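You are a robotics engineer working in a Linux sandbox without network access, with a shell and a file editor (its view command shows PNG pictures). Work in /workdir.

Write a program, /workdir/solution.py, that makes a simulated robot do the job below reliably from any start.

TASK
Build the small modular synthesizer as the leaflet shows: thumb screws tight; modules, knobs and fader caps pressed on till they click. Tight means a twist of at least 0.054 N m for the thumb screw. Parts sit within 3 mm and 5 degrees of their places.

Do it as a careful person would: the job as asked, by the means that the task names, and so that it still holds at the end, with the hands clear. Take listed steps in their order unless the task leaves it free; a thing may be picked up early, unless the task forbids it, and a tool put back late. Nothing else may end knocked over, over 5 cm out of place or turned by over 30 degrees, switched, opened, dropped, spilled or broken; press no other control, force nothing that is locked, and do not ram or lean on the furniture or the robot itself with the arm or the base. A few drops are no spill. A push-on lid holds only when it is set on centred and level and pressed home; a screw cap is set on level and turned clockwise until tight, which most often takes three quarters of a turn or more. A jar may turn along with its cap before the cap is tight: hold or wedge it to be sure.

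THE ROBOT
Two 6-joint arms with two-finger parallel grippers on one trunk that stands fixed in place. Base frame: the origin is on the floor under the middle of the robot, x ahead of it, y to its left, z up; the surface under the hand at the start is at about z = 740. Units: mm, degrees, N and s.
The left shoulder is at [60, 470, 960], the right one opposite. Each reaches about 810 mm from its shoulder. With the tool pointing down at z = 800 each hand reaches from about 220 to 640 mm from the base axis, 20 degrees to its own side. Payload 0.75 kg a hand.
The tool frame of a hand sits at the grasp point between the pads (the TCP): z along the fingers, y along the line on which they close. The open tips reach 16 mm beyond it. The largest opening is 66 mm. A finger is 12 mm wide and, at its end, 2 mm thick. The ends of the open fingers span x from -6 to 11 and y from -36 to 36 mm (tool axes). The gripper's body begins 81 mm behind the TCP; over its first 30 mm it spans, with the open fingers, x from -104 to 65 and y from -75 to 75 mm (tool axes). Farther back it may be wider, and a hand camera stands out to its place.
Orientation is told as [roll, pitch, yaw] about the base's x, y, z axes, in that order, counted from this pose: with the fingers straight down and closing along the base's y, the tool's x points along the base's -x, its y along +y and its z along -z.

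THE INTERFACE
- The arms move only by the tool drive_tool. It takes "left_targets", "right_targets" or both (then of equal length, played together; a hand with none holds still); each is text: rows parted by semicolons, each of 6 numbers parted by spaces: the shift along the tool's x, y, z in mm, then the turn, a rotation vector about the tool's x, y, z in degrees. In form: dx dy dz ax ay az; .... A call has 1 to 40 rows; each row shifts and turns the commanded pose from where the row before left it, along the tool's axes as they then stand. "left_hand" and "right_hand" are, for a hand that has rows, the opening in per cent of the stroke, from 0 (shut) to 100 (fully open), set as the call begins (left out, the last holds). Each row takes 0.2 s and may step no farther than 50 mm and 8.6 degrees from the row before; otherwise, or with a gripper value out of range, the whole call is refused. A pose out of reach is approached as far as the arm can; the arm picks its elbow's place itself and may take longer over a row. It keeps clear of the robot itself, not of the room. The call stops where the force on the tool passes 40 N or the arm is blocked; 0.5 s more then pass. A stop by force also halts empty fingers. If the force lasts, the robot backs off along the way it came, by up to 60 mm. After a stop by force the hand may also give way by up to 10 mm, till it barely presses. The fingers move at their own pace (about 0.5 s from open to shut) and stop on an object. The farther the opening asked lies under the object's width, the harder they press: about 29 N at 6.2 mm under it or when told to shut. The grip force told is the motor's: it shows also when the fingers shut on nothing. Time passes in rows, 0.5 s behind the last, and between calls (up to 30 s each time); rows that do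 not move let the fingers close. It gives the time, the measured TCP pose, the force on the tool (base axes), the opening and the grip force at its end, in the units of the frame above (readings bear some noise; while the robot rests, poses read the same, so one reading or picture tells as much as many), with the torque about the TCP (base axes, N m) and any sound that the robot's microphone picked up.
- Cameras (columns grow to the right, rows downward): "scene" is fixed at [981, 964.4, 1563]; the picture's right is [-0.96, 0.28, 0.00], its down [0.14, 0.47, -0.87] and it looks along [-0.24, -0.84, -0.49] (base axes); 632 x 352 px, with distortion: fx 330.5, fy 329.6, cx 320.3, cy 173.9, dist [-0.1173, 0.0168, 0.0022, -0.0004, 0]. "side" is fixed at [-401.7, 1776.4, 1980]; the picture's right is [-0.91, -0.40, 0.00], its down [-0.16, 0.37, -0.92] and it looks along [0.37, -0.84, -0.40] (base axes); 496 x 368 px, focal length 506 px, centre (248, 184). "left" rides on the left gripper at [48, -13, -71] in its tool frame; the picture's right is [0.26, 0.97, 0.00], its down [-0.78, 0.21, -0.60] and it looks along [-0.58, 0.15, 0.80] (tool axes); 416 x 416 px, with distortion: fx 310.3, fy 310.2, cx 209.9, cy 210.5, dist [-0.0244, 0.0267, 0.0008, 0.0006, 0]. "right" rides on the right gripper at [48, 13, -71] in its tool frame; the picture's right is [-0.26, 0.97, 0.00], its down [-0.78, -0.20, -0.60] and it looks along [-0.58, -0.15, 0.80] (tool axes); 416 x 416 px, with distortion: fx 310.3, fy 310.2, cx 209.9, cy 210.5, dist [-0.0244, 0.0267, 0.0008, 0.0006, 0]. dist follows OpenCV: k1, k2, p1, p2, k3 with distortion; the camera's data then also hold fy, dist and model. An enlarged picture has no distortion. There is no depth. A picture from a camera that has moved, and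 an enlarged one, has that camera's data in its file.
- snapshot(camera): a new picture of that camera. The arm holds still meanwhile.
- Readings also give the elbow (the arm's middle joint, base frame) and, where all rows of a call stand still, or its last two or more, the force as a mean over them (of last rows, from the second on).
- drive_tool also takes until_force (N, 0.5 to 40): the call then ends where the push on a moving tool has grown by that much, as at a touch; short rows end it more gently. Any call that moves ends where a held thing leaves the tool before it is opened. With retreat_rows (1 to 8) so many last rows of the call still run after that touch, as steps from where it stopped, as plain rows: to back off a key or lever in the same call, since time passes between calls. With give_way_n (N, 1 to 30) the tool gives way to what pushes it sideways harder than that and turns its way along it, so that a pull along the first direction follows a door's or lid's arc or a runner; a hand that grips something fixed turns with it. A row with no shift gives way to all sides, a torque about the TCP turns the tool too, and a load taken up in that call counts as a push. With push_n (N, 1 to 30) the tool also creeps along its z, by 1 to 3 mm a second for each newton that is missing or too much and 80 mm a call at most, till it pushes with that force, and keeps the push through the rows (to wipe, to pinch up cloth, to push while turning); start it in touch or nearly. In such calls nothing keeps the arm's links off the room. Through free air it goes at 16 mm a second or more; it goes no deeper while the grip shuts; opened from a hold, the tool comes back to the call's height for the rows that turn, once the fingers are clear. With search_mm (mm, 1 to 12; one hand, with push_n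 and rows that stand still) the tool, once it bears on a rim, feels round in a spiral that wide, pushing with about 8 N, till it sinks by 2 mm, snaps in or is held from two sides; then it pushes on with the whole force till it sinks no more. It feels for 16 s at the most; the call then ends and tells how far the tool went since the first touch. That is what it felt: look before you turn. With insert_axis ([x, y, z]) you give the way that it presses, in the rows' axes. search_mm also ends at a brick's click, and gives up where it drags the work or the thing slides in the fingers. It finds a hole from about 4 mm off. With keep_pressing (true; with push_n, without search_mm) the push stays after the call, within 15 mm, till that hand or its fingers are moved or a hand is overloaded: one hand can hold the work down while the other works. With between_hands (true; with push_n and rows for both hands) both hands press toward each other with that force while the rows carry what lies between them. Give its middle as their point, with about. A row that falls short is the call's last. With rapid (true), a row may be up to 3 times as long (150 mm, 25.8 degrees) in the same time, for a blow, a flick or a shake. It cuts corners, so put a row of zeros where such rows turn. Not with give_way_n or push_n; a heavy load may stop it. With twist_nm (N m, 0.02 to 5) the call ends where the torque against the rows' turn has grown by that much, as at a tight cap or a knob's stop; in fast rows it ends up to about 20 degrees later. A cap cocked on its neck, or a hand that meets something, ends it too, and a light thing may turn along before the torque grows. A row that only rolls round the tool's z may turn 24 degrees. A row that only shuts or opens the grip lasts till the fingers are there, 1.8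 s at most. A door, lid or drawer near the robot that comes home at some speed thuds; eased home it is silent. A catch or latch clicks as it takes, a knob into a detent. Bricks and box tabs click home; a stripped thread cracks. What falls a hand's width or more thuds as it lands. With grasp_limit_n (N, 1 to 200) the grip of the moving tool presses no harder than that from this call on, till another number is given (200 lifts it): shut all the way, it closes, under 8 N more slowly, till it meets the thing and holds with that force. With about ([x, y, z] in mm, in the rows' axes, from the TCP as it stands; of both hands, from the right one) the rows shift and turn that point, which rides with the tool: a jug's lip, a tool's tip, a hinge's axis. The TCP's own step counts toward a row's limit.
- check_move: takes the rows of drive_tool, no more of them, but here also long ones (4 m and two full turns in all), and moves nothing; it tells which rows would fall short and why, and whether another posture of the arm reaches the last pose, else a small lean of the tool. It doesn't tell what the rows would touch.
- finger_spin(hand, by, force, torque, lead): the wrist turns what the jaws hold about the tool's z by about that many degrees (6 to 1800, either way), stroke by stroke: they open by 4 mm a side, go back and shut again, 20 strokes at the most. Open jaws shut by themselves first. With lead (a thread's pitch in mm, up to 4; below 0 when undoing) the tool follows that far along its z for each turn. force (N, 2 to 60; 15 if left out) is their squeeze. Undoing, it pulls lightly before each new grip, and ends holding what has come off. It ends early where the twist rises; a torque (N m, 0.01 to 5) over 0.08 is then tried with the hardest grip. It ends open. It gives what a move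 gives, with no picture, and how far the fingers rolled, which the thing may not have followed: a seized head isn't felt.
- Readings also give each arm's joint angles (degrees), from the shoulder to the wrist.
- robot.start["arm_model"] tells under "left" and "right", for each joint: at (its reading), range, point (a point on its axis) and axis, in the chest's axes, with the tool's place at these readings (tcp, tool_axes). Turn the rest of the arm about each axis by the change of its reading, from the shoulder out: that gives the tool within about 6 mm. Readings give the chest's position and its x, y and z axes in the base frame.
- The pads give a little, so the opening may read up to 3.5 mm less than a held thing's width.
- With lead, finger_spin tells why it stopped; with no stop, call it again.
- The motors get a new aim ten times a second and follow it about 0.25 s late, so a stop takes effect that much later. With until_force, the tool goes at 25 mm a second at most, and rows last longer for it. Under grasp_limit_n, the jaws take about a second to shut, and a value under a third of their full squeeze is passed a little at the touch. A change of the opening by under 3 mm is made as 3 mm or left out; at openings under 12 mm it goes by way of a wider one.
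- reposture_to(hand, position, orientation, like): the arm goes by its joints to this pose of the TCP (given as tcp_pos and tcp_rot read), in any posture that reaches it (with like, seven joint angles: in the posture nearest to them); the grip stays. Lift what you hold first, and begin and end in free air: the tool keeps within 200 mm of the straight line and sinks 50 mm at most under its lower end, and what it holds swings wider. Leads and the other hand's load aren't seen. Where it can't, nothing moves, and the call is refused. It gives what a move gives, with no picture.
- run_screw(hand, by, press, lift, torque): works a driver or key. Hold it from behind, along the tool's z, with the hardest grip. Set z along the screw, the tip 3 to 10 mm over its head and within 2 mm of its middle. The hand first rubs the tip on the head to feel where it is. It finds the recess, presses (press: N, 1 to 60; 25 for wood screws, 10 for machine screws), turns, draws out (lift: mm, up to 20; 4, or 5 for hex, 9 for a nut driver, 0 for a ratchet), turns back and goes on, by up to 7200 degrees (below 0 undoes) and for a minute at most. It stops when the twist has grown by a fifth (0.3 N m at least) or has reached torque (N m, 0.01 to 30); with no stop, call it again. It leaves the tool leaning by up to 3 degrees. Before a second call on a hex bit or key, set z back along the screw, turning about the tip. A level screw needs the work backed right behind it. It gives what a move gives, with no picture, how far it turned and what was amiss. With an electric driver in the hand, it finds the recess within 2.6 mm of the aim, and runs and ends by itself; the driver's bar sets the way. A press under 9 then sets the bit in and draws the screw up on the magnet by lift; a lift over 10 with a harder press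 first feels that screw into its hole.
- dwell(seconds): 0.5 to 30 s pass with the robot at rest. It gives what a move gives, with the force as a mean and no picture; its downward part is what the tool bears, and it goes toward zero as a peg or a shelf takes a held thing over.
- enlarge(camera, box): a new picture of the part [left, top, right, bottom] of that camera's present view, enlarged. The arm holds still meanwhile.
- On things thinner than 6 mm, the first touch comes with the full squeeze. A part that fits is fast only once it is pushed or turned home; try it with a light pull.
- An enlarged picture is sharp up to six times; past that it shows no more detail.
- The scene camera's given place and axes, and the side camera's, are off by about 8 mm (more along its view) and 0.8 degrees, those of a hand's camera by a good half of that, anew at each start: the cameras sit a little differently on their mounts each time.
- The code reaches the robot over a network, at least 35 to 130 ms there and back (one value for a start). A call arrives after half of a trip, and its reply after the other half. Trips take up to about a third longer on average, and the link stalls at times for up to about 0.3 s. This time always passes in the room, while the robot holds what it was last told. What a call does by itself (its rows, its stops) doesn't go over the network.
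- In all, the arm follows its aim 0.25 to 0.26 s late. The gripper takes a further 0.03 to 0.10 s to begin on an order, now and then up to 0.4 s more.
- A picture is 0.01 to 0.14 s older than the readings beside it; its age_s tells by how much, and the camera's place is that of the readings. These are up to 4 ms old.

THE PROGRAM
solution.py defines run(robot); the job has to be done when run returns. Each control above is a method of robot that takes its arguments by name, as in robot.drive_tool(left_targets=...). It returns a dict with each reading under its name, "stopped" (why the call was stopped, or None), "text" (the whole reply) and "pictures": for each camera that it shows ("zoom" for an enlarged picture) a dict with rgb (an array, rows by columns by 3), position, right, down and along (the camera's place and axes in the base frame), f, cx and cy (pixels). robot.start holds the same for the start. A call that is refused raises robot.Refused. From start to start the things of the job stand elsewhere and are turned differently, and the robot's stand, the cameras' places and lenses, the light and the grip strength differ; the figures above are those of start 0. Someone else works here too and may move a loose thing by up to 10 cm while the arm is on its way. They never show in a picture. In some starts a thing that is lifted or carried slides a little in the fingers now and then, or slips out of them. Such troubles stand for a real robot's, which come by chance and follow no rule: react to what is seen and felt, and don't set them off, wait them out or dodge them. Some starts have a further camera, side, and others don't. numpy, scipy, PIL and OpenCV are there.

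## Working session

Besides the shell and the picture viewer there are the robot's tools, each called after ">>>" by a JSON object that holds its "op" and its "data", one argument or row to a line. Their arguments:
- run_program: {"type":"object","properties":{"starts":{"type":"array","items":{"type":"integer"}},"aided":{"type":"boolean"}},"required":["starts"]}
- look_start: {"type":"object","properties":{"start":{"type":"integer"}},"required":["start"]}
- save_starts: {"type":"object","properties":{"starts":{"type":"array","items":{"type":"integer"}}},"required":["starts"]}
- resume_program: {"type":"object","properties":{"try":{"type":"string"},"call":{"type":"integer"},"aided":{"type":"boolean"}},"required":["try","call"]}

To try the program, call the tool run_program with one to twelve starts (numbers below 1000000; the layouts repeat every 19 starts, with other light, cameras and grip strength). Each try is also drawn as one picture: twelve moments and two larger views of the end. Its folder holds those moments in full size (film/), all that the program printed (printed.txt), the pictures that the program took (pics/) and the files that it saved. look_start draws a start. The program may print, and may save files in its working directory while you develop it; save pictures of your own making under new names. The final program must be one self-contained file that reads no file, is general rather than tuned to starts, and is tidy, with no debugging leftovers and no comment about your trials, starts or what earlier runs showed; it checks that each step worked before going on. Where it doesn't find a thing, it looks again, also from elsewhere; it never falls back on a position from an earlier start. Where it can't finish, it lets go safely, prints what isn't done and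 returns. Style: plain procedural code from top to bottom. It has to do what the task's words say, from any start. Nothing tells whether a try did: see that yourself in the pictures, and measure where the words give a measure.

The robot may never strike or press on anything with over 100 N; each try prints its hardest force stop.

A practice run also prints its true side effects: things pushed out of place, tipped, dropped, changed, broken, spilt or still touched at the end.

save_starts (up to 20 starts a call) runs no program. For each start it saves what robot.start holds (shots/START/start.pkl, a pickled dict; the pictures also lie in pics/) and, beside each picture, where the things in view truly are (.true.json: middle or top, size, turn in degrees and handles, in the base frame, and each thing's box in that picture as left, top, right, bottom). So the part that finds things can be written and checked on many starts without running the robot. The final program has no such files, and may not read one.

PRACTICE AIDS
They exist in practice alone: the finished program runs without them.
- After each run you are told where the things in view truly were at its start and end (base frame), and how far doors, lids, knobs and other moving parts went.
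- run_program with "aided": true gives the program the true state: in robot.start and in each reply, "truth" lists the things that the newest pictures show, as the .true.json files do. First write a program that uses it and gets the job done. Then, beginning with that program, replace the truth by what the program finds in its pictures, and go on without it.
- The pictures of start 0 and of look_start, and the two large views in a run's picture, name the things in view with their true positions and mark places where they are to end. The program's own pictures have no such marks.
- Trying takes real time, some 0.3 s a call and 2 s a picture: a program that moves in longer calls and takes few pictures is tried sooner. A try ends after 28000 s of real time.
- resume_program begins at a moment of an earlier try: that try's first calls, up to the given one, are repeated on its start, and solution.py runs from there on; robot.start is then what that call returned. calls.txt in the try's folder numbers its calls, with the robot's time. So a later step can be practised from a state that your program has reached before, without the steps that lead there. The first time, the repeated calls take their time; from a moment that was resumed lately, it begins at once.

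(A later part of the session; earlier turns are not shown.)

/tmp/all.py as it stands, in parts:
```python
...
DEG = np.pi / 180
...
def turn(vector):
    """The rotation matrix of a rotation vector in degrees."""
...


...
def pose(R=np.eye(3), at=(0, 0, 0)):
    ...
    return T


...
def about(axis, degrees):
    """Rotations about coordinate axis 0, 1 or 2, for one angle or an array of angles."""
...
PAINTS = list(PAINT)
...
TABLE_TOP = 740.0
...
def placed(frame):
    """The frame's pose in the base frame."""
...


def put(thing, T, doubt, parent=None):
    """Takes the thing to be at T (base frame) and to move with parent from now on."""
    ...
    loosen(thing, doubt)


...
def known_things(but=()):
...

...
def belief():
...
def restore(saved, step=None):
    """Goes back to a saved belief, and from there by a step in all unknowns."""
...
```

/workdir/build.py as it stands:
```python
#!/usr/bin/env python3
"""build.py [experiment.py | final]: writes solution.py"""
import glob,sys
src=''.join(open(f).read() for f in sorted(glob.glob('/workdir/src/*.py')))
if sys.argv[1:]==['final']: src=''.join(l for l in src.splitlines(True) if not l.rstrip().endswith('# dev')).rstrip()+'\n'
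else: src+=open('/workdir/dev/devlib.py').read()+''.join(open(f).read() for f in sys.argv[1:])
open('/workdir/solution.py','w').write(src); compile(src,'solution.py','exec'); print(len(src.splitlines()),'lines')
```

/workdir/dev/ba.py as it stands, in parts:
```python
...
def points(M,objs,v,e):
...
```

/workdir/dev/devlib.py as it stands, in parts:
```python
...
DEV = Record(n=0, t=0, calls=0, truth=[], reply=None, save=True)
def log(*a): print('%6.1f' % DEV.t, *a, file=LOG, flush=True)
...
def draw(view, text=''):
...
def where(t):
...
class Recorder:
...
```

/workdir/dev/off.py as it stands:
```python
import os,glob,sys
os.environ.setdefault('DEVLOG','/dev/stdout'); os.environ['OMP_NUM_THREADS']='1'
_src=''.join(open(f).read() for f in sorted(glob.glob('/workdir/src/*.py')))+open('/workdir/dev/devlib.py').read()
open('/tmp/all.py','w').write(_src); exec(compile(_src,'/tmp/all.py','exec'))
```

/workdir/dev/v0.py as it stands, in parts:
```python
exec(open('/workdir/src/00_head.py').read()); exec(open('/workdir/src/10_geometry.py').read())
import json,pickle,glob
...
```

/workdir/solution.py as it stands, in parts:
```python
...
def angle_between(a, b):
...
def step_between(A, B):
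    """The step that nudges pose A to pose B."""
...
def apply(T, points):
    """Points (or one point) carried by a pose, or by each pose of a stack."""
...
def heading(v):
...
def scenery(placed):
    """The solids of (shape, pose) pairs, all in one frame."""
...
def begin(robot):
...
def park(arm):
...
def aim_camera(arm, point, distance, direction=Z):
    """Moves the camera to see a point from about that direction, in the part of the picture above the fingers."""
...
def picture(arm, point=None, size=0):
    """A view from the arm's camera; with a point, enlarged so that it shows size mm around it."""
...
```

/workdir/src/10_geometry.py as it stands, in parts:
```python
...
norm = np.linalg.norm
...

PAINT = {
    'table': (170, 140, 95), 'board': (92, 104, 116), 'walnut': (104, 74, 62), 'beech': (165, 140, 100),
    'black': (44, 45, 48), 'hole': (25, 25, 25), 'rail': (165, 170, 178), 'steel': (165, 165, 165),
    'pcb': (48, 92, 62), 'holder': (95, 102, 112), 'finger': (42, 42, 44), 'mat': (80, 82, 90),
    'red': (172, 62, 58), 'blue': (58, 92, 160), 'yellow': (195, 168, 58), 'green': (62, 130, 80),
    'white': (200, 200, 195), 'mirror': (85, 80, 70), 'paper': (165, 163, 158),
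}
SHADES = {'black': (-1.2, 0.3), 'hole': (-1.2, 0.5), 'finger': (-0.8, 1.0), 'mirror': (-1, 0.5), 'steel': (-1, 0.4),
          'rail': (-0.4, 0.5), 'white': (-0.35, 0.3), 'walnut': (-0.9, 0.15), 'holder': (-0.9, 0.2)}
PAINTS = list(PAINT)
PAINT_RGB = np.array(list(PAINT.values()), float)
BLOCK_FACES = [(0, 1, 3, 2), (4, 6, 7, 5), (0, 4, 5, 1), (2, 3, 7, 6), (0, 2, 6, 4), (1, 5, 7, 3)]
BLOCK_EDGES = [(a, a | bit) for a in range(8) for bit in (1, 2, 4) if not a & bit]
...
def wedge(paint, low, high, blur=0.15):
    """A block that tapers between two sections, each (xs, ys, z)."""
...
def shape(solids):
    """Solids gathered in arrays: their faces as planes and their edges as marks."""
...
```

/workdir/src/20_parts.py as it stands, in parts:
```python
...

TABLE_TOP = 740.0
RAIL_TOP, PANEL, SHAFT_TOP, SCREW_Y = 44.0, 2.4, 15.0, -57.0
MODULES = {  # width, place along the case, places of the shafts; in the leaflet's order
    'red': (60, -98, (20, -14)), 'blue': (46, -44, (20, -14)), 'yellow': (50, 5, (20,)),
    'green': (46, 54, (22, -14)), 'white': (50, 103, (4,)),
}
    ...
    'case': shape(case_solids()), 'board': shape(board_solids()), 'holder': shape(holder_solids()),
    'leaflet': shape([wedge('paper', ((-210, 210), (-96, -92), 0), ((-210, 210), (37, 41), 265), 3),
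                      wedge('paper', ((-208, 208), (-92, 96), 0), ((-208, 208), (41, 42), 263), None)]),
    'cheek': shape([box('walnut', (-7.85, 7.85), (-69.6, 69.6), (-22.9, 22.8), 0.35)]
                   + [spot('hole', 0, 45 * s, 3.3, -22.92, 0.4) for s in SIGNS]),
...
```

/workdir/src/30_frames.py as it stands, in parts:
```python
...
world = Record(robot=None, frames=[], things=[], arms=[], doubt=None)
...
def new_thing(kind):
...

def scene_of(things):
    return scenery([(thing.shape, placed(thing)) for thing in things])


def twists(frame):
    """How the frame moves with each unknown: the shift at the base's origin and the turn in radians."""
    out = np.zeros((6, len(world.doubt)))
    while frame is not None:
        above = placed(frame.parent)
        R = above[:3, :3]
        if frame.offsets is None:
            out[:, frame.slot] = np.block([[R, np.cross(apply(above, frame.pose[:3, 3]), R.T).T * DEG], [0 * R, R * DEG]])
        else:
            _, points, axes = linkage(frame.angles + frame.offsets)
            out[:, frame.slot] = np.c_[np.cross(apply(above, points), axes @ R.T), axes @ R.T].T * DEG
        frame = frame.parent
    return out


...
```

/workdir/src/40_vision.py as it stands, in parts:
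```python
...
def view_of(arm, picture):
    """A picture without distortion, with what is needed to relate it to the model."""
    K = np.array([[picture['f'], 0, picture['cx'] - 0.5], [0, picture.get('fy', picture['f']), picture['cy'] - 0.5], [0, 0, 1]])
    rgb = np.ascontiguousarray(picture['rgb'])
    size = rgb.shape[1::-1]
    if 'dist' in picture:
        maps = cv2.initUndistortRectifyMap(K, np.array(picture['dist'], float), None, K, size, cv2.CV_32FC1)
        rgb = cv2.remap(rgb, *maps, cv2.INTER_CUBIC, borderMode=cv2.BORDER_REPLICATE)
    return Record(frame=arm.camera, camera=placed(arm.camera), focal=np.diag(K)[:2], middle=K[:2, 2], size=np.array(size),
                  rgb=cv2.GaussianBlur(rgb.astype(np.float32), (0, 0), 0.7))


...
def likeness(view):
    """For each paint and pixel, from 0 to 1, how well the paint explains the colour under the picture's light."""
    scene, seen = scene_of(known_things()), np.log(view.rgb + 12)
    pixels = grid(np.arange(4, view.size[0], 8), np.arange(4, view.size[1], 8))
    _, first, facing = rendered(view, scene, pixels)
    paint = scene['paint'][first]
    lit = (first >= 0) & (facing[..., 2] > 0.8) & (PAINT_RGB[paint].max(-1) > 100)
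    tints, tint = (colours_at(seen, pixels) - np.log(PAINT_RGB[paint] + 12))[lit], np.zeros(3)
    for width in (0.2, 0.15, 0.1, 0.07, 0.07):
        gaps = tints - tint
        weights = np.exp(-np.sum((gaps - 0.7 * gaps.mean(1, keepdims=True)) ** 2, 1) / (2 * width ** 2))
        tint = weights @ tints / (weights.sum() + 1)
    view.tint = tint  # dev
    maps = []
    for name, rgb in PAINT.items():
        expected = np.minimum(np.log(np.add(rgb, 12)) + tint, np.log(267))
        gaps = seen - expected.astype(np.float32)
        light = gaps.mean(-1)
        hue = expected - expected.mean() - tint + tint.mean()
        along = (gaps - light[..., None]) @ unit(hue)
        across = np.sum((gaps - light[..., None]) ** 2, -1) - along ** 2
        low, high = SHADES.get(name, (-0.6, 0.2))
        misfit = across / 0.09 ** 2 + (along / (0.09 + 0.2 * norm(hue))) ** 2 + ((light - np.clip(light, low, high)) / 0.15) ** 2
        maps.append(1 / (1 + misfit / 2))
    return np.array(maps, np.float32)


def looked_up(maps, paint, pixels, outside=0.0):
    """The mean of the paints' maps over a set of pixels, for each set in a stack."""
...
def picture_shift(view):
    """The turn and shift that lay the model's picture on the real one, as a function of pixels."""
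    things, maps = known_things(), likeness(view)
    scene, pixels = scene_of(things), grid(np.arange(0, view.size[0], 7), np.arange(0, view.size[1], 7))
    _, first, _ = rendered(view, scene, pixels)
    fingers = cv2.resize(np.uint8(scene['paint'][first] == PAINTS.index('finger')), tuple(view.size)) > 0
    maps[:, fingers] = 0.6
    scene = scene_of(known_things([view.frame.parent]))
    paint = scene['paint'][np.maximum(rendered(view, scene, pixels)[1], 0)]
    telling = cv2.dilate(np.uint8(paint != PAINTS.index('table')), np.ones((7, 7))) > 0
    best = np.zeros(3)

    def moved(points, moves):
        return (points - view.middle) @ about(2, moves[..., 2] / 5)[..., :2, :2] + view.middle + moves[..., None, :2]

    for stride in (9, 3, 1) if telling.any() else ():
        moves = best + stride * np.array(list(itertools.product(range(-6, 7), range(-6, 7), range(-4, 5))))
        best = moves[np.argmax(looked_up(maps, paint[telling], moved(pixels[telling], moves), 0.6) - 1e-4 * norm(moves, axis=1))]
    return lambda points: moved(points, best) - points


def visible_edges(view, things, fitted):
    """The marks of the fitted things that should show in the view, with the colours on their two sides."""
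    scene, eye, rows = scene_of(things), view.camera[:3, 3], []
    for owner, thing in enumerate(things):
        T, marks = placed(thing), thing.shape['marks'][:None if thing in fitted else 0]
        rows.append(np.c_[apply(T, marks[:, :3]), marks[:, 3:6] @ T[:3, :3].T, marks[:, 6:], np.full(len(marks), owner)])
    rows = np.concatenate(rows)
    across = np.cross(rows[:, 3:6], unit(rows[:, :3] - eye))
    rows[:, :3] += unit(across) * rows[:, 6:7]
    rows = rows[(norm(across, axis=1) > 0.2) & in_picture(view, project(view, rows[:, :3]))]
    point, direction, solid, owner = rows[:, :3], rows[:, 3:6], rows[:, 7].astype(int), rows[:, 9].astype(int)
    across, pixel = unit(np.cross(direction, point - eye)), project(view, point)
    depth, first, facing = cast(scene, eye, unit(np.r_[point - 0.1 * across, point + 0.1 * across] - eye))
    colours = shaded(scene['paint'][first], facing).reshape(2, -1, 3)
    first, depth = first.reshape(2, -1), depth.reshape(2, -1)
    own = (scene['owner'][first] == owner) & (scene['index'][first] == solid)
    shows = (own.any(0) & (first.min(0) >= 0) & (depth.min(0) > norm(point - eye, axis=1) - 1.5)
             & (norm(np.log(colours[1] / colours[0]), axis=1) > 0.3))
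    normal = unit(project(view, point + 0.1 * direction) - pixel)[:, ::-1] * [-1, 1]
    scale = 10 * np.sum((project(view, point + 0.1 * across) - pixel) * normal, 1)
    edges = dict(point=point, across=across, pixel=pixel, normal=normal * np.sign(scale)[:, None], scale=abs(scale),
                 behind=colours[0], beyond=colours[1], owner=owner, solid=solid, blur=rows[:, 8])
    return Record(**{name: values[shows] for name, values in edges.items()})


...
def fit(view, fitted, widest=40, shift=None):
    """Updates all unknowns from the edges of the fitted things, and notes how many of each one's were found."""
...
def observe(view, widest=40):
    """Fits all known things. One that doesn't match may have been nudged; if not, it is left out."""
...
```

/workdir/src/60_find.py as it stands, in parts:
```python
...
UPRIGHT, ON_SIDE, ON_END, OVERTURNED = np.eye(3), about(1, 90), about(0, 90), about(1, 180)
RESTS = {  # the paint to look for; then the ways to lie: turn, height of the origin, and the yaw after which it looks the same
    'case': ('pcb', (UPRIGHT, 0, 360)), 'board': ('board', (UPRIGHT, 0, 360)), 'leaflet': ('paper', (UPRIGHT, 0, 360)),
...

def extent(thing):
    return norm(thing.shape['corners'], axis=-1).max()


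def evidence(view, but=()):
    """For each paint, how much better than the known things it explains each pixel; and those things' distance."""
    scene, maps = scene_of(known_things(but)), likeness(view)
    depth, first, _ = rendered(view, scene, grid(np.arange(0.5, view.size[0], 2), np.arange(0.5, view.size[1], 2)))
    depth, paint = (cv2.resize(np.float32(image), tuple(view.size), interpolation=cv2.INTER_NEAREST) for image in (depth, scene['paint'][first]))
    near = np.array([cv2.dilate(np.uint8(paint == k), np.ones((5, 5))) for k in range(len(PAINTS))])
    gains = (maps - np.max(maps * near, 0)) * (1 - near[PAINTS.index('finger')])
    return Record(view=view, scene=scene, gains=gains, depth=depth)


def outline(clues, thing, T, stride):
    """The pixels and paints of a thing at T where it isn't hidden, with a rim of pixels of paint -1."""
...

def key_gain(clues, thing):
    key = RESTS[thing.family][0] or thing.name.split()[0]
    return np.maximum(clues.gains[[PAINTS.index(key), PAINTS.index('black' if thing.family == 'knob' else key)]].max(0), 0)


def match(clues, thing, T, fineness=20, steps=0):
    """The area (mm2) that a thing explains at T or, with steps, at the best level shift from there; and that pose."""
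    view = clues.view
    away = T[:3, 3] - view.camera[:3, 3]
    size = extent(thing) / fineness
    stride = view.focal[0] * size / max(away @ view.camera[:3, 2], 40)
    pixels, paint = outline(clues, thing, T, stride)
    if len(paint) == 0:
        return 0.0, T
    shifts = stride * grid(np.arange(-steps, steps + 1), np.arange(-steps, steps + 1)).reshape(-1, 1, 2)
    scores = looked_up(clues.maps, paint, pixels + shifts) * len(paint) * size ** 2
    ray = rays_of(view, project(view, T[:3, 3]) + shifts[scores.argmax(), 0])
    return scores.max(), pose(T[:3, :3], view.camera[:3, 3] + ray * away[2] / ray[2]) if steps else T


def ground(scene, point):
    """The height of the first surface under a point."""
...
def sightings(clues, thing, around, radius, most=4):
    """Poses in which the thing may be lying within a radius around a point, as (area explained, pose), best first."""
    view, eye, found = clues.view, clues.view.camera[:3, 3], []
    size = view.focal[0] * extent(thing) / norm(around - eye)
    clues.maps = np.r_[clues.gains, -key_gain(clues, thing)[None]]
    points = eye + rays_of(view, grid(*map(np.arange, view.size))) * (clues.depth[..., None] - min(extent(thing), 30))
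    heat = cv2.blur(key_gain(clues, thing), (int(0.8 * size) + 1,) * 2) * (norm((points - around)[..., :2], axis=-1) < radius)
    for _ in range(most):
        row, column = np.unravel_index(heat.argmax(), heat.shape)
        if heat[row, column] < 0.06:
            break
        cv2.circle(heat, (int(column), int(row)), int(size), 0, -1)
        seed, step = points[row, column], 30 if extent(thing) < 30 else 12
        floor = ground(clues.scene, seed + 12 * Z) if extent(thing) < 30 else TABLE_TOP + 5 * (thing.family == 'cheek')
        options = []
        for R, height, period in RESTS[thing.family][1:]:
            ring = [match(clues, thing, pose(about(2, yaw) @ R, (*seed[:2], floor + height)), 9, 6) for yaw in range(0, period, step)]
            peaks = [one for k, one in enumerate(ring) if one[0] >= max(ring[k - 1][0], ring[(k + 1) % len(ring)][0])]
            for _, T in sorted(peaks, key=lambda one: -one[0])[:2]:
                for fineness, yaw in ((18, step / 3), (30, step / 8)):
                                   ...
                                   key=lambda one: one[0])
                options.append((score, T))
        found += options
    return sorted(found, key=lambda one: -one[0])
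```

```bash
cd /workdir && python3 - <<'EOF'
import re
p='src/10_geometry.py'; s=open(p).read()
a=s.index("PAINT = {"); b=s.index("PAINTS = list")
s=s[:a]+'''PAINT = {
    'table': (160, 136, 100), 'board': (86, 93, 100), 'walnut': (89, 69, 59), 'beech': (150, 130, 98),
    'black': (45, 47, 49), 'hole': (25, 25, 25), 'rail': (178, 184, 187), 'steel': (150, 150, 146),
    'pcb': (52, 80, 63), 'holder': (92, 98, 104), 'finger': (44, 43, 42), 'mirror': (62, 63, 56),
    'red': (148, 67, 62), 'blue': (72, 96, 138), 'yellow': (184, 162, 70), 'green': (64, 108, 74),
    'white': (182, 183, 174), 'paper': (150, 150, 145),
}
SHADES = {  # how much darker or lighter than that a paint may look, as a logarithm
    'black': (-1.2, 0.3), 'hole': (-1.2, 0.5), 'finger': (-0.8, 1.0), 'mirror': (-0.8, 0.6), 'steel': (-1, 0.4),
    'white': (-0.35, 0.2), 'walnut': (-0.9, 0.15), 'holder': (-0.9, 0.2), 'pcb': (-1, 0.2), 'paper': (-0.9, 0.5),
}
'''+s[b:]
open(p,'w').write(s)
p='src/40_vision.py'; s=open(p).read()
s=s.replace('''    maps = []
''','''    maps, grain = [], 0.035 + 2 / np.exp(seen.mean(-1))
''').replace("across / 0.09 ** 2 + (along / (0.09 + 0.2 * norm(hue)))","across / grain ** 2 + (along / (grain + 0.25 * norm(hue)))").replace("PAINT_RGB[paint].max(-1) > 100","PAINT_RGB[paint].max(-1) > 85")
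s=s.replace("tint = weights @ tints / (weights.sum() + 1)","tint += weights @ gaps / (weights.sum() + 0.01)")
open(p,'w').write(s)
p='src/20_parts.py'; s=open(p).read()
a=s.index("    'leaflet': shape("); b=s.index("    'cheek': shape(")
s=s[:a]+"    'leaflet': shape([wedge('paper', ((-210, 210), (-96, 96), 0), ((-210, 210), (37, 41), 265), None)]),\n"+s[b:]
open(p,'w').write(s)
EOF
python3 /tmp/t2.py | tail -28
```

```text
13 [0.78, 0.83] bo [33575, 32451] 0.69
13 [1.0, 1.0] re [4069, 4045] 0.69 bl [4045, 4003] 0.73 ye [3726, 3708] 0.72 gr [4485, 3749] 0.81 wh [4345, 4306] 0.94
14 [1.0, 0.92] bo [33603, 33447] 0.70
14 [0.81, 0.35] re [5543, 5528] 0.75 bl [4226, 4167] 0.86 ye [3253, 2981] 0.67 gr [4977, 4954] 0.82 wh [3998, 3508] 0.87
15 [0.96, 0.96] bo [31095, 30763] 0.75
15 [0.81, 1.0] re [2906, 2895] 0.30 bl [3837, 3795] 0.68 ye [3595, 3555] 0.81 gr [2106, 2028] 0.57 wh [3319, 3218] 0.71
16 [0.54, 0.71] bo [31049, 29990] 0.64
16 [0.78, 0.8] re [5453, 5449] 0.60 bl [4081, 3541] 0.75 ye [3672, 3163] 0.79 gr [4890, 4279] 0.80 wh [3994, 3991] 0.74
17 [0.52, 0.91] bo [34488, 33947] 0.73
17 [1.0, 1.0] re [5860, 5851] 0.76 bl [3793, 3766] 0.84 ye [4059, 3882] 0.80 gr [4748, 4520] 0.89 wh [4183, 3669] 0.97
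18 [0.93, 0.96] bo [23012, 21983] 0.52
18 [0.48, 1.0] re [5763, 5486] 0.73 bl [3526, 3150] 0.73 ye [3056, 2912] 0.30 gr [4732, 4621] 0.79 wh [3967, 3939] 0.74
black   side  18 [18. 20. 21.] light [-1.11 -0.62 -0.24] chroma [-0.03  0.03 -0.  ] sd [0.07 0.01 0.07]
black   top   32 [48. 50. 51.] light [-0.2   0.04  0.17] chroma [ 0.01  0.   -0.01] sd [0.02 0.01 0.02]
blue    top   13 [ 72.  97. 142.] light [-0.08  0.    0.07] chroma [-0.01  0.    0.01] sd [0.03 0.01 0.03]
board   top    4 [85. 91. 96.] light [-0.04 -0.02 -0.02] chroma [ 0.02 -0.   -0.01] sd [0.01 0.   0.01]
finger  side  50 [43. 42. 42.] light [-0.24 -0.01  0.31] chroma [ 0.  0. -0.] sd [0.02 0.   0.02]
green   top   13 [ 64. 107.  73.] light [-0.09 -0.01  0.07] chroma [ 0.01 -0.01  0.01] sd [0.02 0.02 0.01]
mirror  side   2 [58. 67. 60.] light [0.02 0.02 0.02] chroma [-0.07  0.03  0.04] sd [0. 0. 0.]
mirror  top   18 [37. 42. 36.] light [-0.54 -0.37 -0.04] chroma [-0.06  0.04  0.02] sd [0.03 0.02 0.01]
pcb     side   2 [ 5. 19. 10.] light [-1.3  -1.23 -1.16] chroma [-0.12  0.13 -0.01] sd [0.01 0.02 0.01]
pcb     top   18 [53. 80. 63.] light [-0.15  0.01  0.09] chroma [-0.  0. -0.] sd [0.03 0.04 0.01]
rail    top   18 [185. 192. 194.] light [-0.2   0.04  0.12] chroma [ 0.  0. -0.] sd [0. 0. 0.]
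red     top   10 [147.  67.  62.] light [-0.07  0.    0.05] chroma [-0.01  0.    0.  ] sd [0.03 0.01 0.02]
table   top   50 [139. 120.  94.] light [-0.27 -0.1  -0.01] chroma [-0.03 -0.02  0.04] sd [0.03 0.01 0.04]
walnut  top    4 [87. 66. 56.] light [-0.04 -0.04 -0.02] chroma [ 0.02  0.   -0.02] sd [0.01 0.   0.01]
white   top   14 [180. 181. 173.] light [-0.08 -0.01  0.07] chroma [-0.   -0.    0.01] sd [0.01 0.   0.01]
yellow  top   11 [185. 162.  68.] light [-0.05 -0.    0.07] chroma [ 0.01 -0.   -0.01] sd [0.04 0.01 0.05]
```

View /workdir/v/a.png

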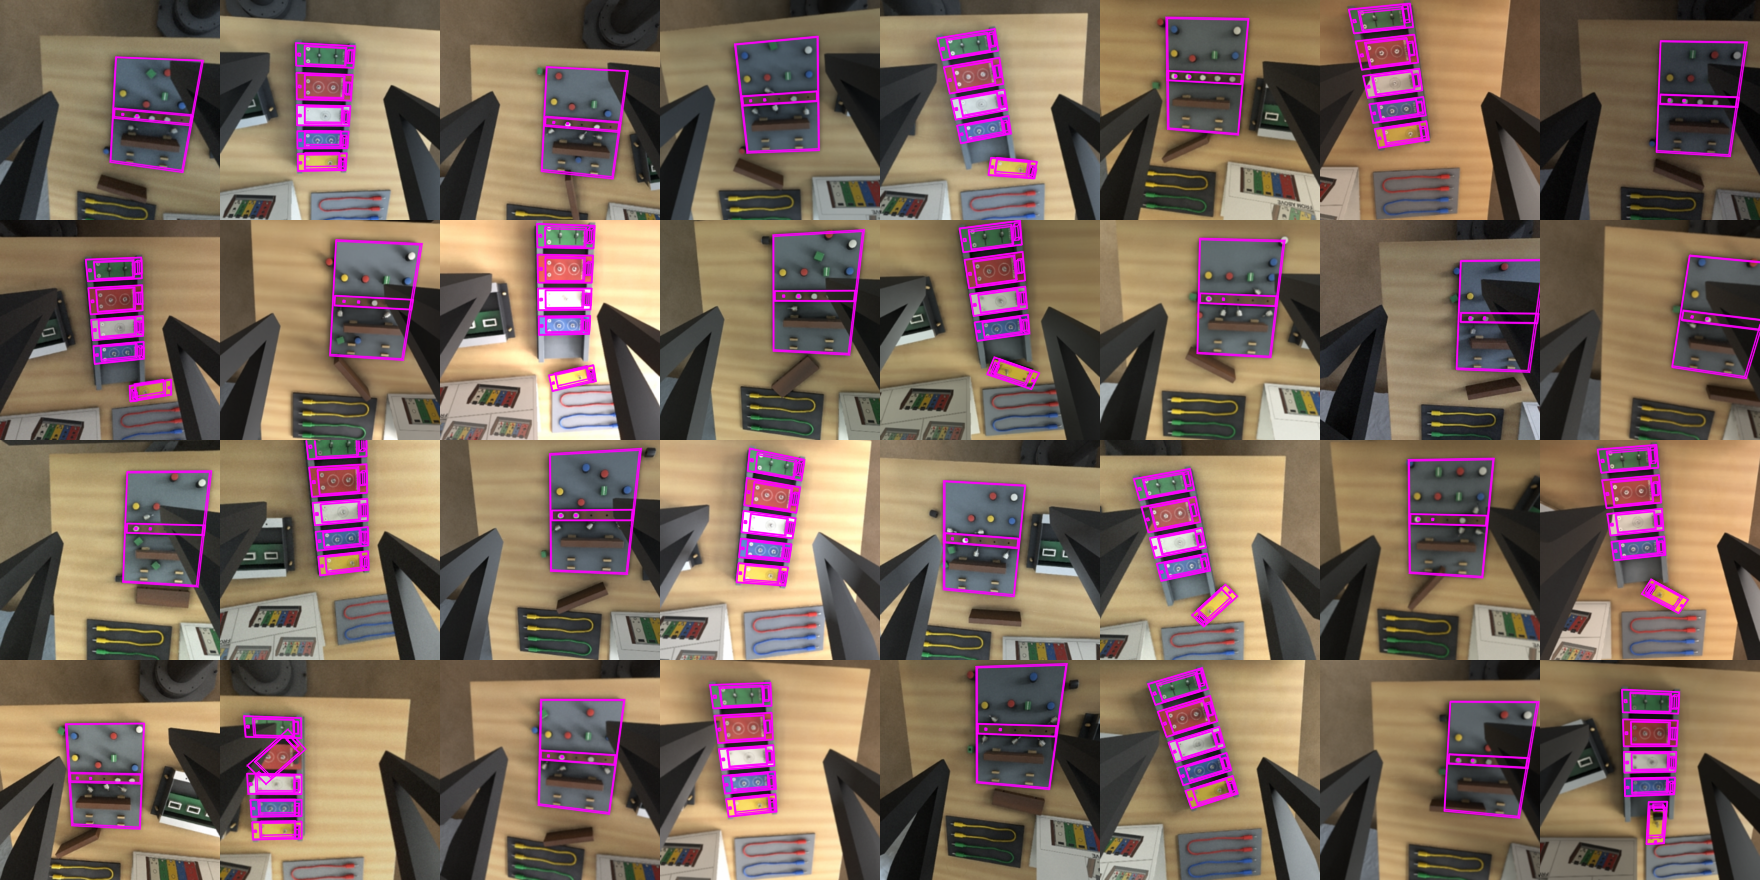

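```bash
cd /workdir && python3 - <<'EOF'
p='src/60_find.py'; s=open(p).read()
a=s.index("RESTS = {"); b=s.index("def extent")
s=s[:a]+'''ANY, HALF, FINE, ROUND = range(0, 360, 30), range(0, 180, 30), range(0, 360, 12), (0,)
RESTS = {  # the paint to look for, then the ways to lie: the turn, the height of the origin and the yaws to try
    'case': ('pcb', (UPRIGHT, 0, FINE)), 'board': ('board', (UPRIGHT, 0, FINE)), 'holder': ('holder', (UPRIGHT, 0, FINE[:15])),
    'leaflet': ('paper', (UPRIGHT, 0, range(-114, -60, 12))),
    'module': (None, (UPRIGHT, 36, FINE), *((turn(tilt), 24, ANY) for tilt in (15 * X, -25 * X, 25 * Y, -25 * Y))),
    'cheek': ('walnut', (UPRIGHT, 28, FINE[:15]), (ON_SIDE, 12, FINE), (OVERTURNED, 28, FINE[:15])),
    'screw': ('steel', (UPRIGHT, 8.5, ROUND), (about(1, 90), 7, ANY), (OVERTURNED, 5.5, ROUND)),
    'knob': (None, (UPRIGHT, 8, ROUND), (ON_SIDE, 8.7, ANY), (OVERTURNED, 8, ROUND)),
    'cap': ('green', (UPRIGHT, 8, HALF), (ON_SIDE, 6, ANY), (ON_END, 9, ANY), (OVERTURNED, 8, HALF)),
}
FURNISHINGS = ('case', 'board', 'holder', 'leaflet')


'''+s[b:]
s=s.replace('''def evidence(view''','''def leeway(thing, mm):
    """The doubt of a thing whose outline is uncertain by some mm. The large ones stand flat on the table."""
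    doubt = np.repeat([mm, min(mm / extent(thing) / DEG, 12)], 3)
    return np.minimum(doubt, [99, 99, 0.1, 0.03, 0.03, 99]) if thing.family in FURNISHINGS else doubt


def evidence(view''')
s=s.replace('''        seed, step = points[row, column], 30 if extent(thing) < 30 else 12
        floor = ground(clues.scene, seed + 12 * Z) if extent(thing) < 30 else TABLE_TOP + 5 * (thing.family == 'cheek')
''','''        seed = points[row, column]
        floor = ground(clues.scene, seed + 12 * Z) if extent(thing) < 30 else TABLE_TOP
''').replace('''        for R, height, period in RESTS[thing.family][1:]:
''','''        for R, height, yaws in RESTS[thing.family][1:]:
            step = np.ptp(yaws[:2])
''').replace("for yaw in range(0, period, step)]","for yaw in yaws]")
s=s.replace('''        found += options
    return sorted(found, key=lambda one: -one[0])
''','''        found.append(sorted(options, key=lambda one: -one[0]))
    found.sort(key=lambda options: -options[0][0])
    return [[T for score, T in options[:5] if score > 0.6 * options[0][0]] for options in found if options[0][0] > 0.04 * extent(thing) ** 2]


def best_pose(thing, all_clues, options):
    """Fits the thing to all views from each pose. Gives the best fit with the share of its edges and its area found."""
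    saved, fits = belief(), []
    for T in options:
        put(thing, T, leeway(thing, 3 + extent(thing) / 12))
        supports = []
        for clues in all_clues:
            fit(clues.view, [thing], 25)
            supports += [] if thing.support is None else [thing.support]
        area = np.mean([match(clues, thing, placed(thing), 30)[0] for clues in all_clues]) / extent(thing) ** 2
        fits.append(Record(pose=placed(thing), support=np.mean(supports or 0), area=area))
    restore(saved)
    thing.known, largest = False, max(one.area for one in fits)
    fits.sort(key=lambda one: -one.support - one.area / max(largest, 0.01))
    log_fits(thing, all_clues, fits)  # dev
    return fits[0]
''')
s=s.replace('''Poses in which the thing may be lying within a radius around a point, as (area explained, pose), best first.''','''For each spot within a radius around a point where the thing may be, its likely poses; the best first.''')
# evidence is per thing
s=s.replace('''def evidence(view, but=()):''','''def evidence(view, thing):''').replace("known_things(but)), likeness(view)","known_things([thing])), likeness(view)")
s=s.replace('''    return Record(view=view, scene=scene, gains=gains, depth=depth)
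''','''    key = PAINTS.index(RESTS[thing.family][0] or thing.name.split()[0])
    heat = np.maximum(gains[[key, PAINTS.index('black') if thing.family == 'knob' else key]].max(0), 0)
    return Record(view=view, scene=scene, key=key, heat=heat, maps=np.r_[gains, -heat[None]], depth=depth)
''')
a=s.index("def key_gain"); b=s.index("def match(")
s=s[:a]+s[b:]
s=s.replace("    clues.maps = np.r_[clues.gains, -key_gain(clues, thing)[None]]\n","").replace("key_gain(clues, thing)","clues.heat")
open(p,'w').write(s)
EOF
sed -n '/^def fit/,$p' src/40_vision.py | head -20
```

```text
def fit(view, fitted, widest=40, shift=None):
    """Updates all unknowns from the edges of the fitted things, and notes how many of each one's were found."""
    saved, things = belief(), known_things()
    values, vectors = np.linalg.eigh(world.doubt)
    root = vectors[:, values > 1e-7] * np.sqrt(values[values > 1e-7])
    guess, edges = np.zeros(root.shape[1]), None
    for thing in fitted:
        thing.support = None
    for share in (3, 3, 3, 1.3, 0.5, 0) if shift else (3, 1.3, 0.5, 0):
        view.camera = placed(view.frame) if view.frame else view.camera
        edges = visible_edges(view, things, fitted)
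        if len(edges.owner) < 6:
            return restore(saved)
        motion = np.c_[edges.across, np.cross(edges.point, edges.across)] * edges.scale[:, None]
        effect, camera = np.zeros((len(motion), len(guess))), twists(view.frame)
        for owner in np.unique(edges.owner):
            effect[edges.owner == owner] = motion[edges.owner == owner] @ ((twists(things[owner]) - camera) @ root)
        if shift:
            offset = np.sum(shift(edges.pixel) * edges.normal, 1) * [things[k].family != 'finger' for k in edges.owner]
            guess, shift = np.linalg.solve(100 * np.eye(len(guess)) + effect.T @ effect, effect.T @ offset), None
```

```bash
cd /workdir && python3 - <<'EOF'
p='src/30_frames.py'; s=open(p).read()
a=s.index("def scene_of"); b=s.index("def twists")
s=s[:a]+s[b:]
open(p,'w').write(s)
p='src/40_vision.py'; s=open(p).read()
s=s.replace('''                  rgb=cv2.GaussianBlur(rgb.astype(np.float32), (0, 0), 0.7))
''','''                  rgb=cv2.GaussianBlur(rgb.astype(np.float32), (0, 0), 0.7),
                  fingers={finger.slot.start: placed(finger) for one in world.arms for finger in one.fingers})


def frozen(view):
    """The view with its camera's place taken as settled, so that it stays of use after the arm has moved."""
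    return Record(**{**vars(view), 'frame': None})


def scene_of(things, view):
    return scenery([(thing.shape, view.fingers.get(thing.slot.start, placed(thing))) for thing in things])
''')
s=s.replace("scene_of(known_things()), np.log","scene_of(known_things(), view), np.log").replace("scene_of(things), grid","scene_of(things, view), grid").replace("scene_of(known_things([view.frame.parent]))","scene_of(known_things([view.frame.parent]), view)").replace("scene_of(things), view.camera","scene_of(things, view), view.camera")
open(p,'w').write(s)
p='src/60_find.py'; s=open(p).read()
s=s.replace("scene_of(known_things([thing])), likeness","scene_of(known_things([thing]), view), likeness")
open(p,'w').write(s)
EOF
cat > src/65_survey.py <<'EOF'
# ---------------------------------------------------------------- looking round the table

OVERVIEW = 380.0  # distance of the camera for a wide view


def slanted(bearing, lean=30):
    return about(2, bearing) @ about(1, lean) @ Z


def look(arm, point, distance=OVERVIEW, direction=Z, size=None):
    """Aims the camera, takes a picture and updates the model from it."""
    aim_camera(arm, point, distance, direction)
    view = picture(arm) if size is None else picture(arm, point, size)
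    observe(view)
    log_view(view, 'look')  # dev
    return frozen(view)


def table_spots(arm):
    """Points whose wide views cover an arm's half of the table."""
    return [np.array([x, y * arm.out, TABLE_TOP]) for x, y in ((450, 250), (320, 330), (570, 330), (320, 120), (520, 60), (430, 470))]


def learn_fingers(arm):
    """Finds how the camera sits on the hand. In the mean of several views only the fingers stay sharp."""
    views = []
    for x, y in ((330, 400), (420, 250), (300, 150), (450, 60), (330, -20), (470, -30)):
        aim_camera(arm, np.array([x, y * arm.out, TABLE_TOP]), OVERVIEW)
        views.append(picture(arm))
    blend = Record(**{**vars(views[-1]), 'rgb': np.mean([view.rgb for view in views], 0)})
    fit(blend, arm.fingers)
    log_view(blend, 'fingers')  # dev
    return [frozen(view) for view in views[3:]]


def learn_joints(arm):
    """Finds the errors of an arm's readings from views of the case from several sides."""
    supports = []
    for along, distance, bearing, lean in ((0, 380, 0, 0), (0, 330, 180, 30), (-40, 280, 90, 35), (40, 280, 135, 15), (-80, 240, -90, 10)):
        aim_camera(arm, apply(placed(world.case), (along * arm.out, 0, 30)), distance, slanted(bearing * arm.out, lean))
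        view = picture(arm)
        fit(view, known_things(), 10, picture_shift(view))
        log_view(view, 'joints')  # dev
        supports.append(world.case.support or 0)
    return min(supports) > 0.6


def find_case(arm, views):
    """Finds the case with an arm whose errors aren't known yet, and learns them on it."""
    case, middle = world.case, np.array([430, 0, TABLE_TOP])
    for view in views:
        for options in sightings(evidence(view, case), case, middle, 300, 2)[:1]:
            saved = belief()
            aim_camera(arm, apply(options[0], 30 * Z), OVERVIEW + 40)
            near = picture(arm)
            clues = evidence(frozen(near), case)
            options = sum(sightings(clues, case, options[0][:3, 3], 120, 2), options[:1])
            put(case, best_pose(case, [clues], options).pose, leeway(case, 80))
            fit(near, known_things(), 8)
            if learn_joints(arm):
                return True
            restore(saved)
            case.known = False
    return False


def shows_colour(thing, all_clues, T):
    """Whether a knob's coloured top shows in one of the views."""
    for clues in all_clues:
        pixels, paint = outline(clues, thing, T, 4)
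        top = paint == clues.key
        if top.sum() > 0.08 * len(top) and looked_up(clues.maps, clues.key, pixels[top]) > 0.15:
            return True
    return False


def examine(arm, thing, T):
    """Looks closely, from two or three sides, for the thing near pose T, and takes it to be there if it fits."""
    size, point, all_clues, options = extent(thing), T[:3, 3], [], [T]
    thing.known, bearing = False, heading(arm.shoulder[:3, 3] - point)
    sides = [slanted(bearing + 60, 25), slanted(bearing - 60, 30)]
    for side in sides:
        all_clues.append(evidence(look(arm, point, max(200 + size, 2.2 * size), side, 30 + 3.2 * size), thing))
        options += sum(sightings(all_clues[-1], thing, point, 10 + size, 1), [])[:4]
        if len(all_clues) < 2:
            continue
        best = best_pose(thing, all_clues, options)
        if best.area < 0.12 or best.support < 0.35:
            return False
        rivals = [other for other in world.things if other.family == thing.family == 'knob' and not other.known and other.name != thing.name]
        if size < 30 and abs(best.pose[2, 2]) < 0.7 and len(sides) < 4 and max(best.pose[:3, 2] @ one for one in sides) < 0.45:
            sides.append(slanted(heading(best.pose[:3, 2]), 45))
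            options = [best.pose]
        elif not rivals or shows_colour(thing, all_clues, best.pose):
            put(thing, best.pose, leeway(thing, 0.7 + size / 100))
    return thing.known


def find(arm, thing, views):
    """Searches the table for a thing: in the wide views at hand, then in new ones, which are added to them."""
    spots, tried = table_spots(arm), []
    if thing.known:
        spots.insert(0, placed(thing)[:3, 3])
    thing.known = False
    for k in range(2 * len(spots)):
        spot = spots[k % len(spots)]
        if k == len(views):
            views.append(look(arm, spot, OVERVIEW, slanted(100 * k, 25 * (k >= len(spots)))))
        for options in sightings(evidence(views[k], thing), thing, spot, 220)[:2]:
            point = options[0][:3, 3]
            if point[0] > TABLE_EDGE and all(norm(point - other) > extent(thing) for other in tried):
                tried.append(point)
                if examine(arm, thing, options[0]):
                    return True
    return False


def find_leaflet(arm):
    """The leaflet only has to be kept clear of, so its outline in a wide view will do."""
    leaflet, fits = new_thing('leaflet'), []
    all_clues = [evidence(look(arm, np.array([600, y, TABLE_TOP]), 480, slanted(180, 25)), leaflet) for y in (-100, 130)]
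    for clues in all_clues:
        for T in sum(sightings(clues, leaflet, np.array([720, 0, TABLE_TOP]), 200, 2), []):
            fits.append((sum(match(other, leaflet, T, 40)[0] for other in all_clues), T))
    if fits:
        put(leaflet, max(fits, key=lambda one: one[0])[1], 0)


def survey():
    """Learns the arms' errors and finds every thing. Tells whether the job can begin."""
    left, right = world.left, world.right
    world.case = new_thing('case')
    park(right)
    if not find_case(left, learn_fingers(left)):
        return False
    find_leaflet(left)
    views = []
    for kind in [colour + ' module' for colour in MODULES] + ['holder']:
        find(left, new_thing(kind), views)
    park(left)
    learn_fingers(right)
    if not learn_joints(right):
        return False
    views = []
    knobs = [colour + ' knob' for colour in MODULES if colour != 'green' for _ in MODULES[colour][2]]
    for kind in ['board'] + ['cheek'] * 2 + knobs + ['cap'] * 2 + ['screw'] * 5:
        find(right, new_thing(kind), views)
    return True


EOF
sed -i 's/^TABLE_TOP = 740.0/TABLE_TOP, TABLE_EDGE = 740.0, 200.0/' src/20_parts.py
cat >> dev/devlib.py <<'EOF'
def log_view(view, text=''):
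    DEV.n += 1
    log('view', DEV.n, text, ' '.join('%s:%.2f' % (t.name.replace(' ', '_'), t.support) for t in known_things() if t.support is not None))
    if DEV.save: cv2.imwrite('v%03d.jpg' % DEV.n, draw(view, '%d %s' % (DEV.n, text)))
def log_fits(thing, all_clues, fits):
    log('fits', thing.name, ' | '.join('s%.2f a%.2f %s tilt %.0f hz %.0f hx %.0f' % (f.support, f.area, f.pose[:3, 3].round(0), angle_between(f.pose[:3, 2], Z), heading(f.pose[:3, 2]), heading(f.pose[:3, 0])) for f in fits[:1] + [g for g in fits if norm(step_between(g.pose, fits[0].pose)[:5]) > 25 or thing.family == 'module' and norm(step_between(g.pose, fits[0].pose)) > 25][:1]))
    if DEV.save:
        saved = belief(); ims = []; put(thing, fits[0].pose, 0)
        for c in all_clues: fit(c.view, [thing]); ims.append(draw(c.view, thing.name))
        restore(saved); thing.known = False; DEV.n += 1; cv2.imwrite('f%03d.jpg' % DEV.n, np.hstack(ims[-2:]))
EOF
cat > dev/e2.py <<'EOF'


def run(robot):
    begin(Recorder(robot)); t0=time.process_time()
    log('survey', survey(), time.process_time()-t0)
    for arm in world.arms: log(arm.name, arm.links.offsets, step_between(arm.shoulder, arm.base.pose))
    for t in world.things: log('THING', t.known, where(t))
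EOF
python3 build.py dev/e2.py; python3 -m pyflakes solution.py 2>/dev/null | head
```

```text
1212 lines
```

>>> {"op": "run_program", "data": {
  "starts": [26,36,21],
  "aided": true
}}

```text
start 26: the program ran to its end; ended at 379 s after 248 calls; force stops 0; side effects: none; picture: runs/012_start26/film.png
truly, at the start (base frame, mm): small synthesizer case middle [433.0, 38.0, 762.0], turned -81.0 degrees; walnut cheek middle [438.0, -255.0, 772.0], turned 0.0 degrees; walnut cheek middle [598.0, -295.0, 751.0], turned 0.0 degrees; oscillator module middle [337.0, 329.0, 773.0], turned 5.0 degrees; filter module middle [470.0, 340.0, 773.0], turned 5.0 degrees; envelope module middle [592.0, 367.0, 763.0], turned 155.0 degrees; mixer module middle [268.0, 324.0, 773.0], turned 5.0 degrees; output module middle [406.0, 335.0, 773.0], turned 5.0 degrees; thumb screw middle [405.0, -305.0, 755.0], turned -3.0 degrees; thumb screw middle [375.0, -219.0, 763.0], turned -90.0 degrees; thumb screw middle [375.0, -255.0, 763.0], turned -90.0 degrees; thumb screw middle [375.0, -291.0, 763.0], turned -90.0 degrees; thumb screw middle [348.0, -172.0, 755.0], turned 146.0 degrees; red topped knob middle [320.0, -280.0, 757.0], turned -90.0 degrees; yellow topped knob middle [320.0, -330.0, 757.0], turned -90.0 degrees; knob board middle [380.0, -255.0, 750.0], turned -90.0 degrees
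truly, at the end (base frame, mm): small synthesizer case middle [433.0, 38.0, 762.0], turned -81.0 degrees; walnut cheek middle [438.0, -255.0, 772.0], turned 0.0 degrees; walnut cheek middle [598.0, -295.0, 751.0], turned 0.0 degrees; oscillator module middle [337.0, 329.0, 773.0], turned 5.0 degrees; filter module middle [470.0, 340.0, 773.0], turned 5.0 degrees; envelope module middle [592.0, 367.0, 763.0], turned 155.0 degrees; mixer module middle [268.0, 324.0, 773.0], turned 5.0 degrees; output module middle [406.0, 335.0, 773.0], turned 5.0 degrees; thumb screw middle [405.0, -305.0, 755.0], turned -3.0 degrees; thumb screw middle [375.0, -255.0, 763.0], turned -90.0 degrees; thumb screw middle [375.0, -291.0, 763.0], turned -90.0 degrees; red topped knob middle [320.0, -280.0, 757.0], turned -90.0 degrees; yellow topped knob middle [320.0, -330.0, 757.0], turned -90.0 degrees; module holder middle [403.0, 335.0, 757.0], turned 5.0 degrees; yellow patch lead middle [691.0, -310.0, 748.0]; black cable mat middle [730.0, -335.0, 742.0], turned -90.0 degrees

start 36: the program ran to its end; ended at 669 s after 414 calls; force stops 0; side effects: cable mat0 tipped; cable mat0 on the floor; voice red lead a on the floor; voice red lead b on the floor; voice blue lead a on the floor; voice blue lead b on the floor; picture: runs/012_start36/film.png
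truly, at the start (base frame, mm): small synthesizer case middle [420.0, -11.0, 762.0], turned -97.0 degrees; walnut cheek middle [438.0, -305.0, 772.0], turned 0.0 degrees; walnut cheek middle [571.0, -286.0, 748.0], turned -9.0 degrees; oscillator module middle [329.0, 279.0, 773.0], turned 15.0 degrees; filter module middle [457.0, 314.0, 773.0], turned 15.0 degrees; envelope module middle [519.0, 330.0, 773.0], turned 15.0 degrees; mixer module middle [262.0, 261.0, 773.0], turned 15.0 degrees; output module middle [395.0, 297.0, 773.0], turned 15.0 degrees; thumb screw middle [403.0, -383.0, 755.0], turned 61.0 degrees; thumb screw middle [398.0, -300.0, 755.0], turned 42.0 degrees; thumb screw middle [400.0, -243.0, 755.0], turned 136.0 degrees; green fader cap middle [429.0, -421.0, 748.0], turned -95.0 degrees; knob board middle [380.0, -305.0, 750.0], turned -90.0 degrees; module holder middle [393.0, 296.0, 757.0], turned 15.0 degrees; yellow patch lead middle [691.0, -360.0, 748.0]; yellow plug middle [671.0, -466.0, 751.0], turned 0.0 degrees
truly, at the end (base frame, mm): small synthesizer case middle [420.0, -11.0, 762.0], turned -97.0 degrees; walnut cheek middle [438.0, -305.0, 772.0], turned 0.0 degrees; walnut cheek middle [571.0, -286.0, 748.0], turned -9.0 degrees; oscillator module middle [326.0, 281.0, 773.0], turned 17.0 degrees; filter module middle [454.0, 318.0, 773.0], turned 17.0 degrees; envelope module middle [515.0, 336.0, 773.0], turned 17.0 degrees; mixer module middle [260.0, 261.0, 773.0], turned 17.0 degrees; output module middle [392.0, 300.0, 773.0], turned 17.0 degrees; yellow plug middle [671.0, -466.0, 751.0], turned 0.0 degrees; yellow plug middle [711.0, -466.0, 751.0], turned 0.0 degrees; yellow patch lead middle [691.0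, -360.0, 748.0]; green plug middle [749.0, -466.0, 751.0], turned 0.0 degrees; black cable mat middle [730.0, -385.0, 742.0], turned -90.0 degrees; green plug middle [789.0, -466.0, 751.0], turned 0.0 degrees; green patch lead middle [769.0, -360.0, 748.0]; module holder middle [388.0, 301.0, 757.0], turned 17.0 degrees

start 21: the program ran to its end; ended at 663 s after 396 calls; force stops 0; side effects: none; picture: runs/012_start21/film.png
truly, at the start (base frame, mm): small synthesizer case middle [520.0, 35.0, 762.0], turned -74.0 degrees; walnut cheek middle [538.0, -255.0, 772.0], turned 0.0 degrees; walnut cheek middle [680.0, -263.0, 768.0], turned 104.0 degrees; oscillator module middle [428.0, 328.0, 773.0], turned 1.0 degrees; filter module middle [561.0, 331.0, 773.0], turned 1.0 degrees; envelope module middle [625.0, 333.0, 773.0], turned 1.0 degrees; mixer module middle [359.0, 327.0, 773.0], turned 1.0 degrees; output module middle [497.0, 330.0, 773.0], turned 1.0 degrees; thumb screw middle [505.0, -213.0, 755.0], turned -9.0 degrees; thumb screw middle [475.0, -219.0, 763.0], turned -90.0 degrees; thumb screw middle [504.0, -248.0, 755.0], turned 55.0 degrees; thumb screw middle [475.0, -291.0, 763.0], turned -90.0 degrees; thumb screw middle [503.0, -337.0, 755.0], turned 42.0 degrees; red topped knob middle [356.0, -322.0, 757.0], turned 177.0 degrees; red topped knob middle [430.0, -284.0, 757.0], turned 43.0 degrees; blue topped knob middle [571.0, -256.0, 757.0], turned -166.0 degrees
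truly, at the end (base frame, mm): small synthesizer case middle [520.0, 35.0, 762.0], turned -74.0 degrees; walnut cheek middle [538.0, -255.0, 772.0], turned 0.0 degrees; walnut cheek middle [680.0, -263.0, 768.0], turned 104.0 degrees; oscillator module middle [428.0, 328.0, 773.0], turned 1.0 degrees; filter module middle [561.0, 331.0, 773.0], turned 1.0 degrees; envelope module middle [625.0, 333.0, 773.0], turned 1.0 degrees; mixer module middle [359.0, 327.0, 773.0], turned 1.0 degrees; output module middle [497.0, 330.0, 773.0], turned 1.0 degrees; thumb screw middle [475.0, -219.0, 763.0], turned -90.0 degrees; thumb screw middle [504.0, -248.0, 755.0], turned 55.0 degrees; thumb screw middle [475.0, -291.0, 763.0], turned -90.0 degrees; thumb screw middle [503.0, -337.0, 755.0], turned 42.0 degrees; red topped knob middle [356.0, -322.0, 757.0], turned 177.0 degrees; red topped knob middle [430.0, -284.0, 757.0], turned 43.0 degrees; yellow topped knob middle [420.0, -330.0, 757.0], turned -90.0 degrees; green fader cap middle [346.0, -371.0, 749.0], turned -97.0 degrees
```

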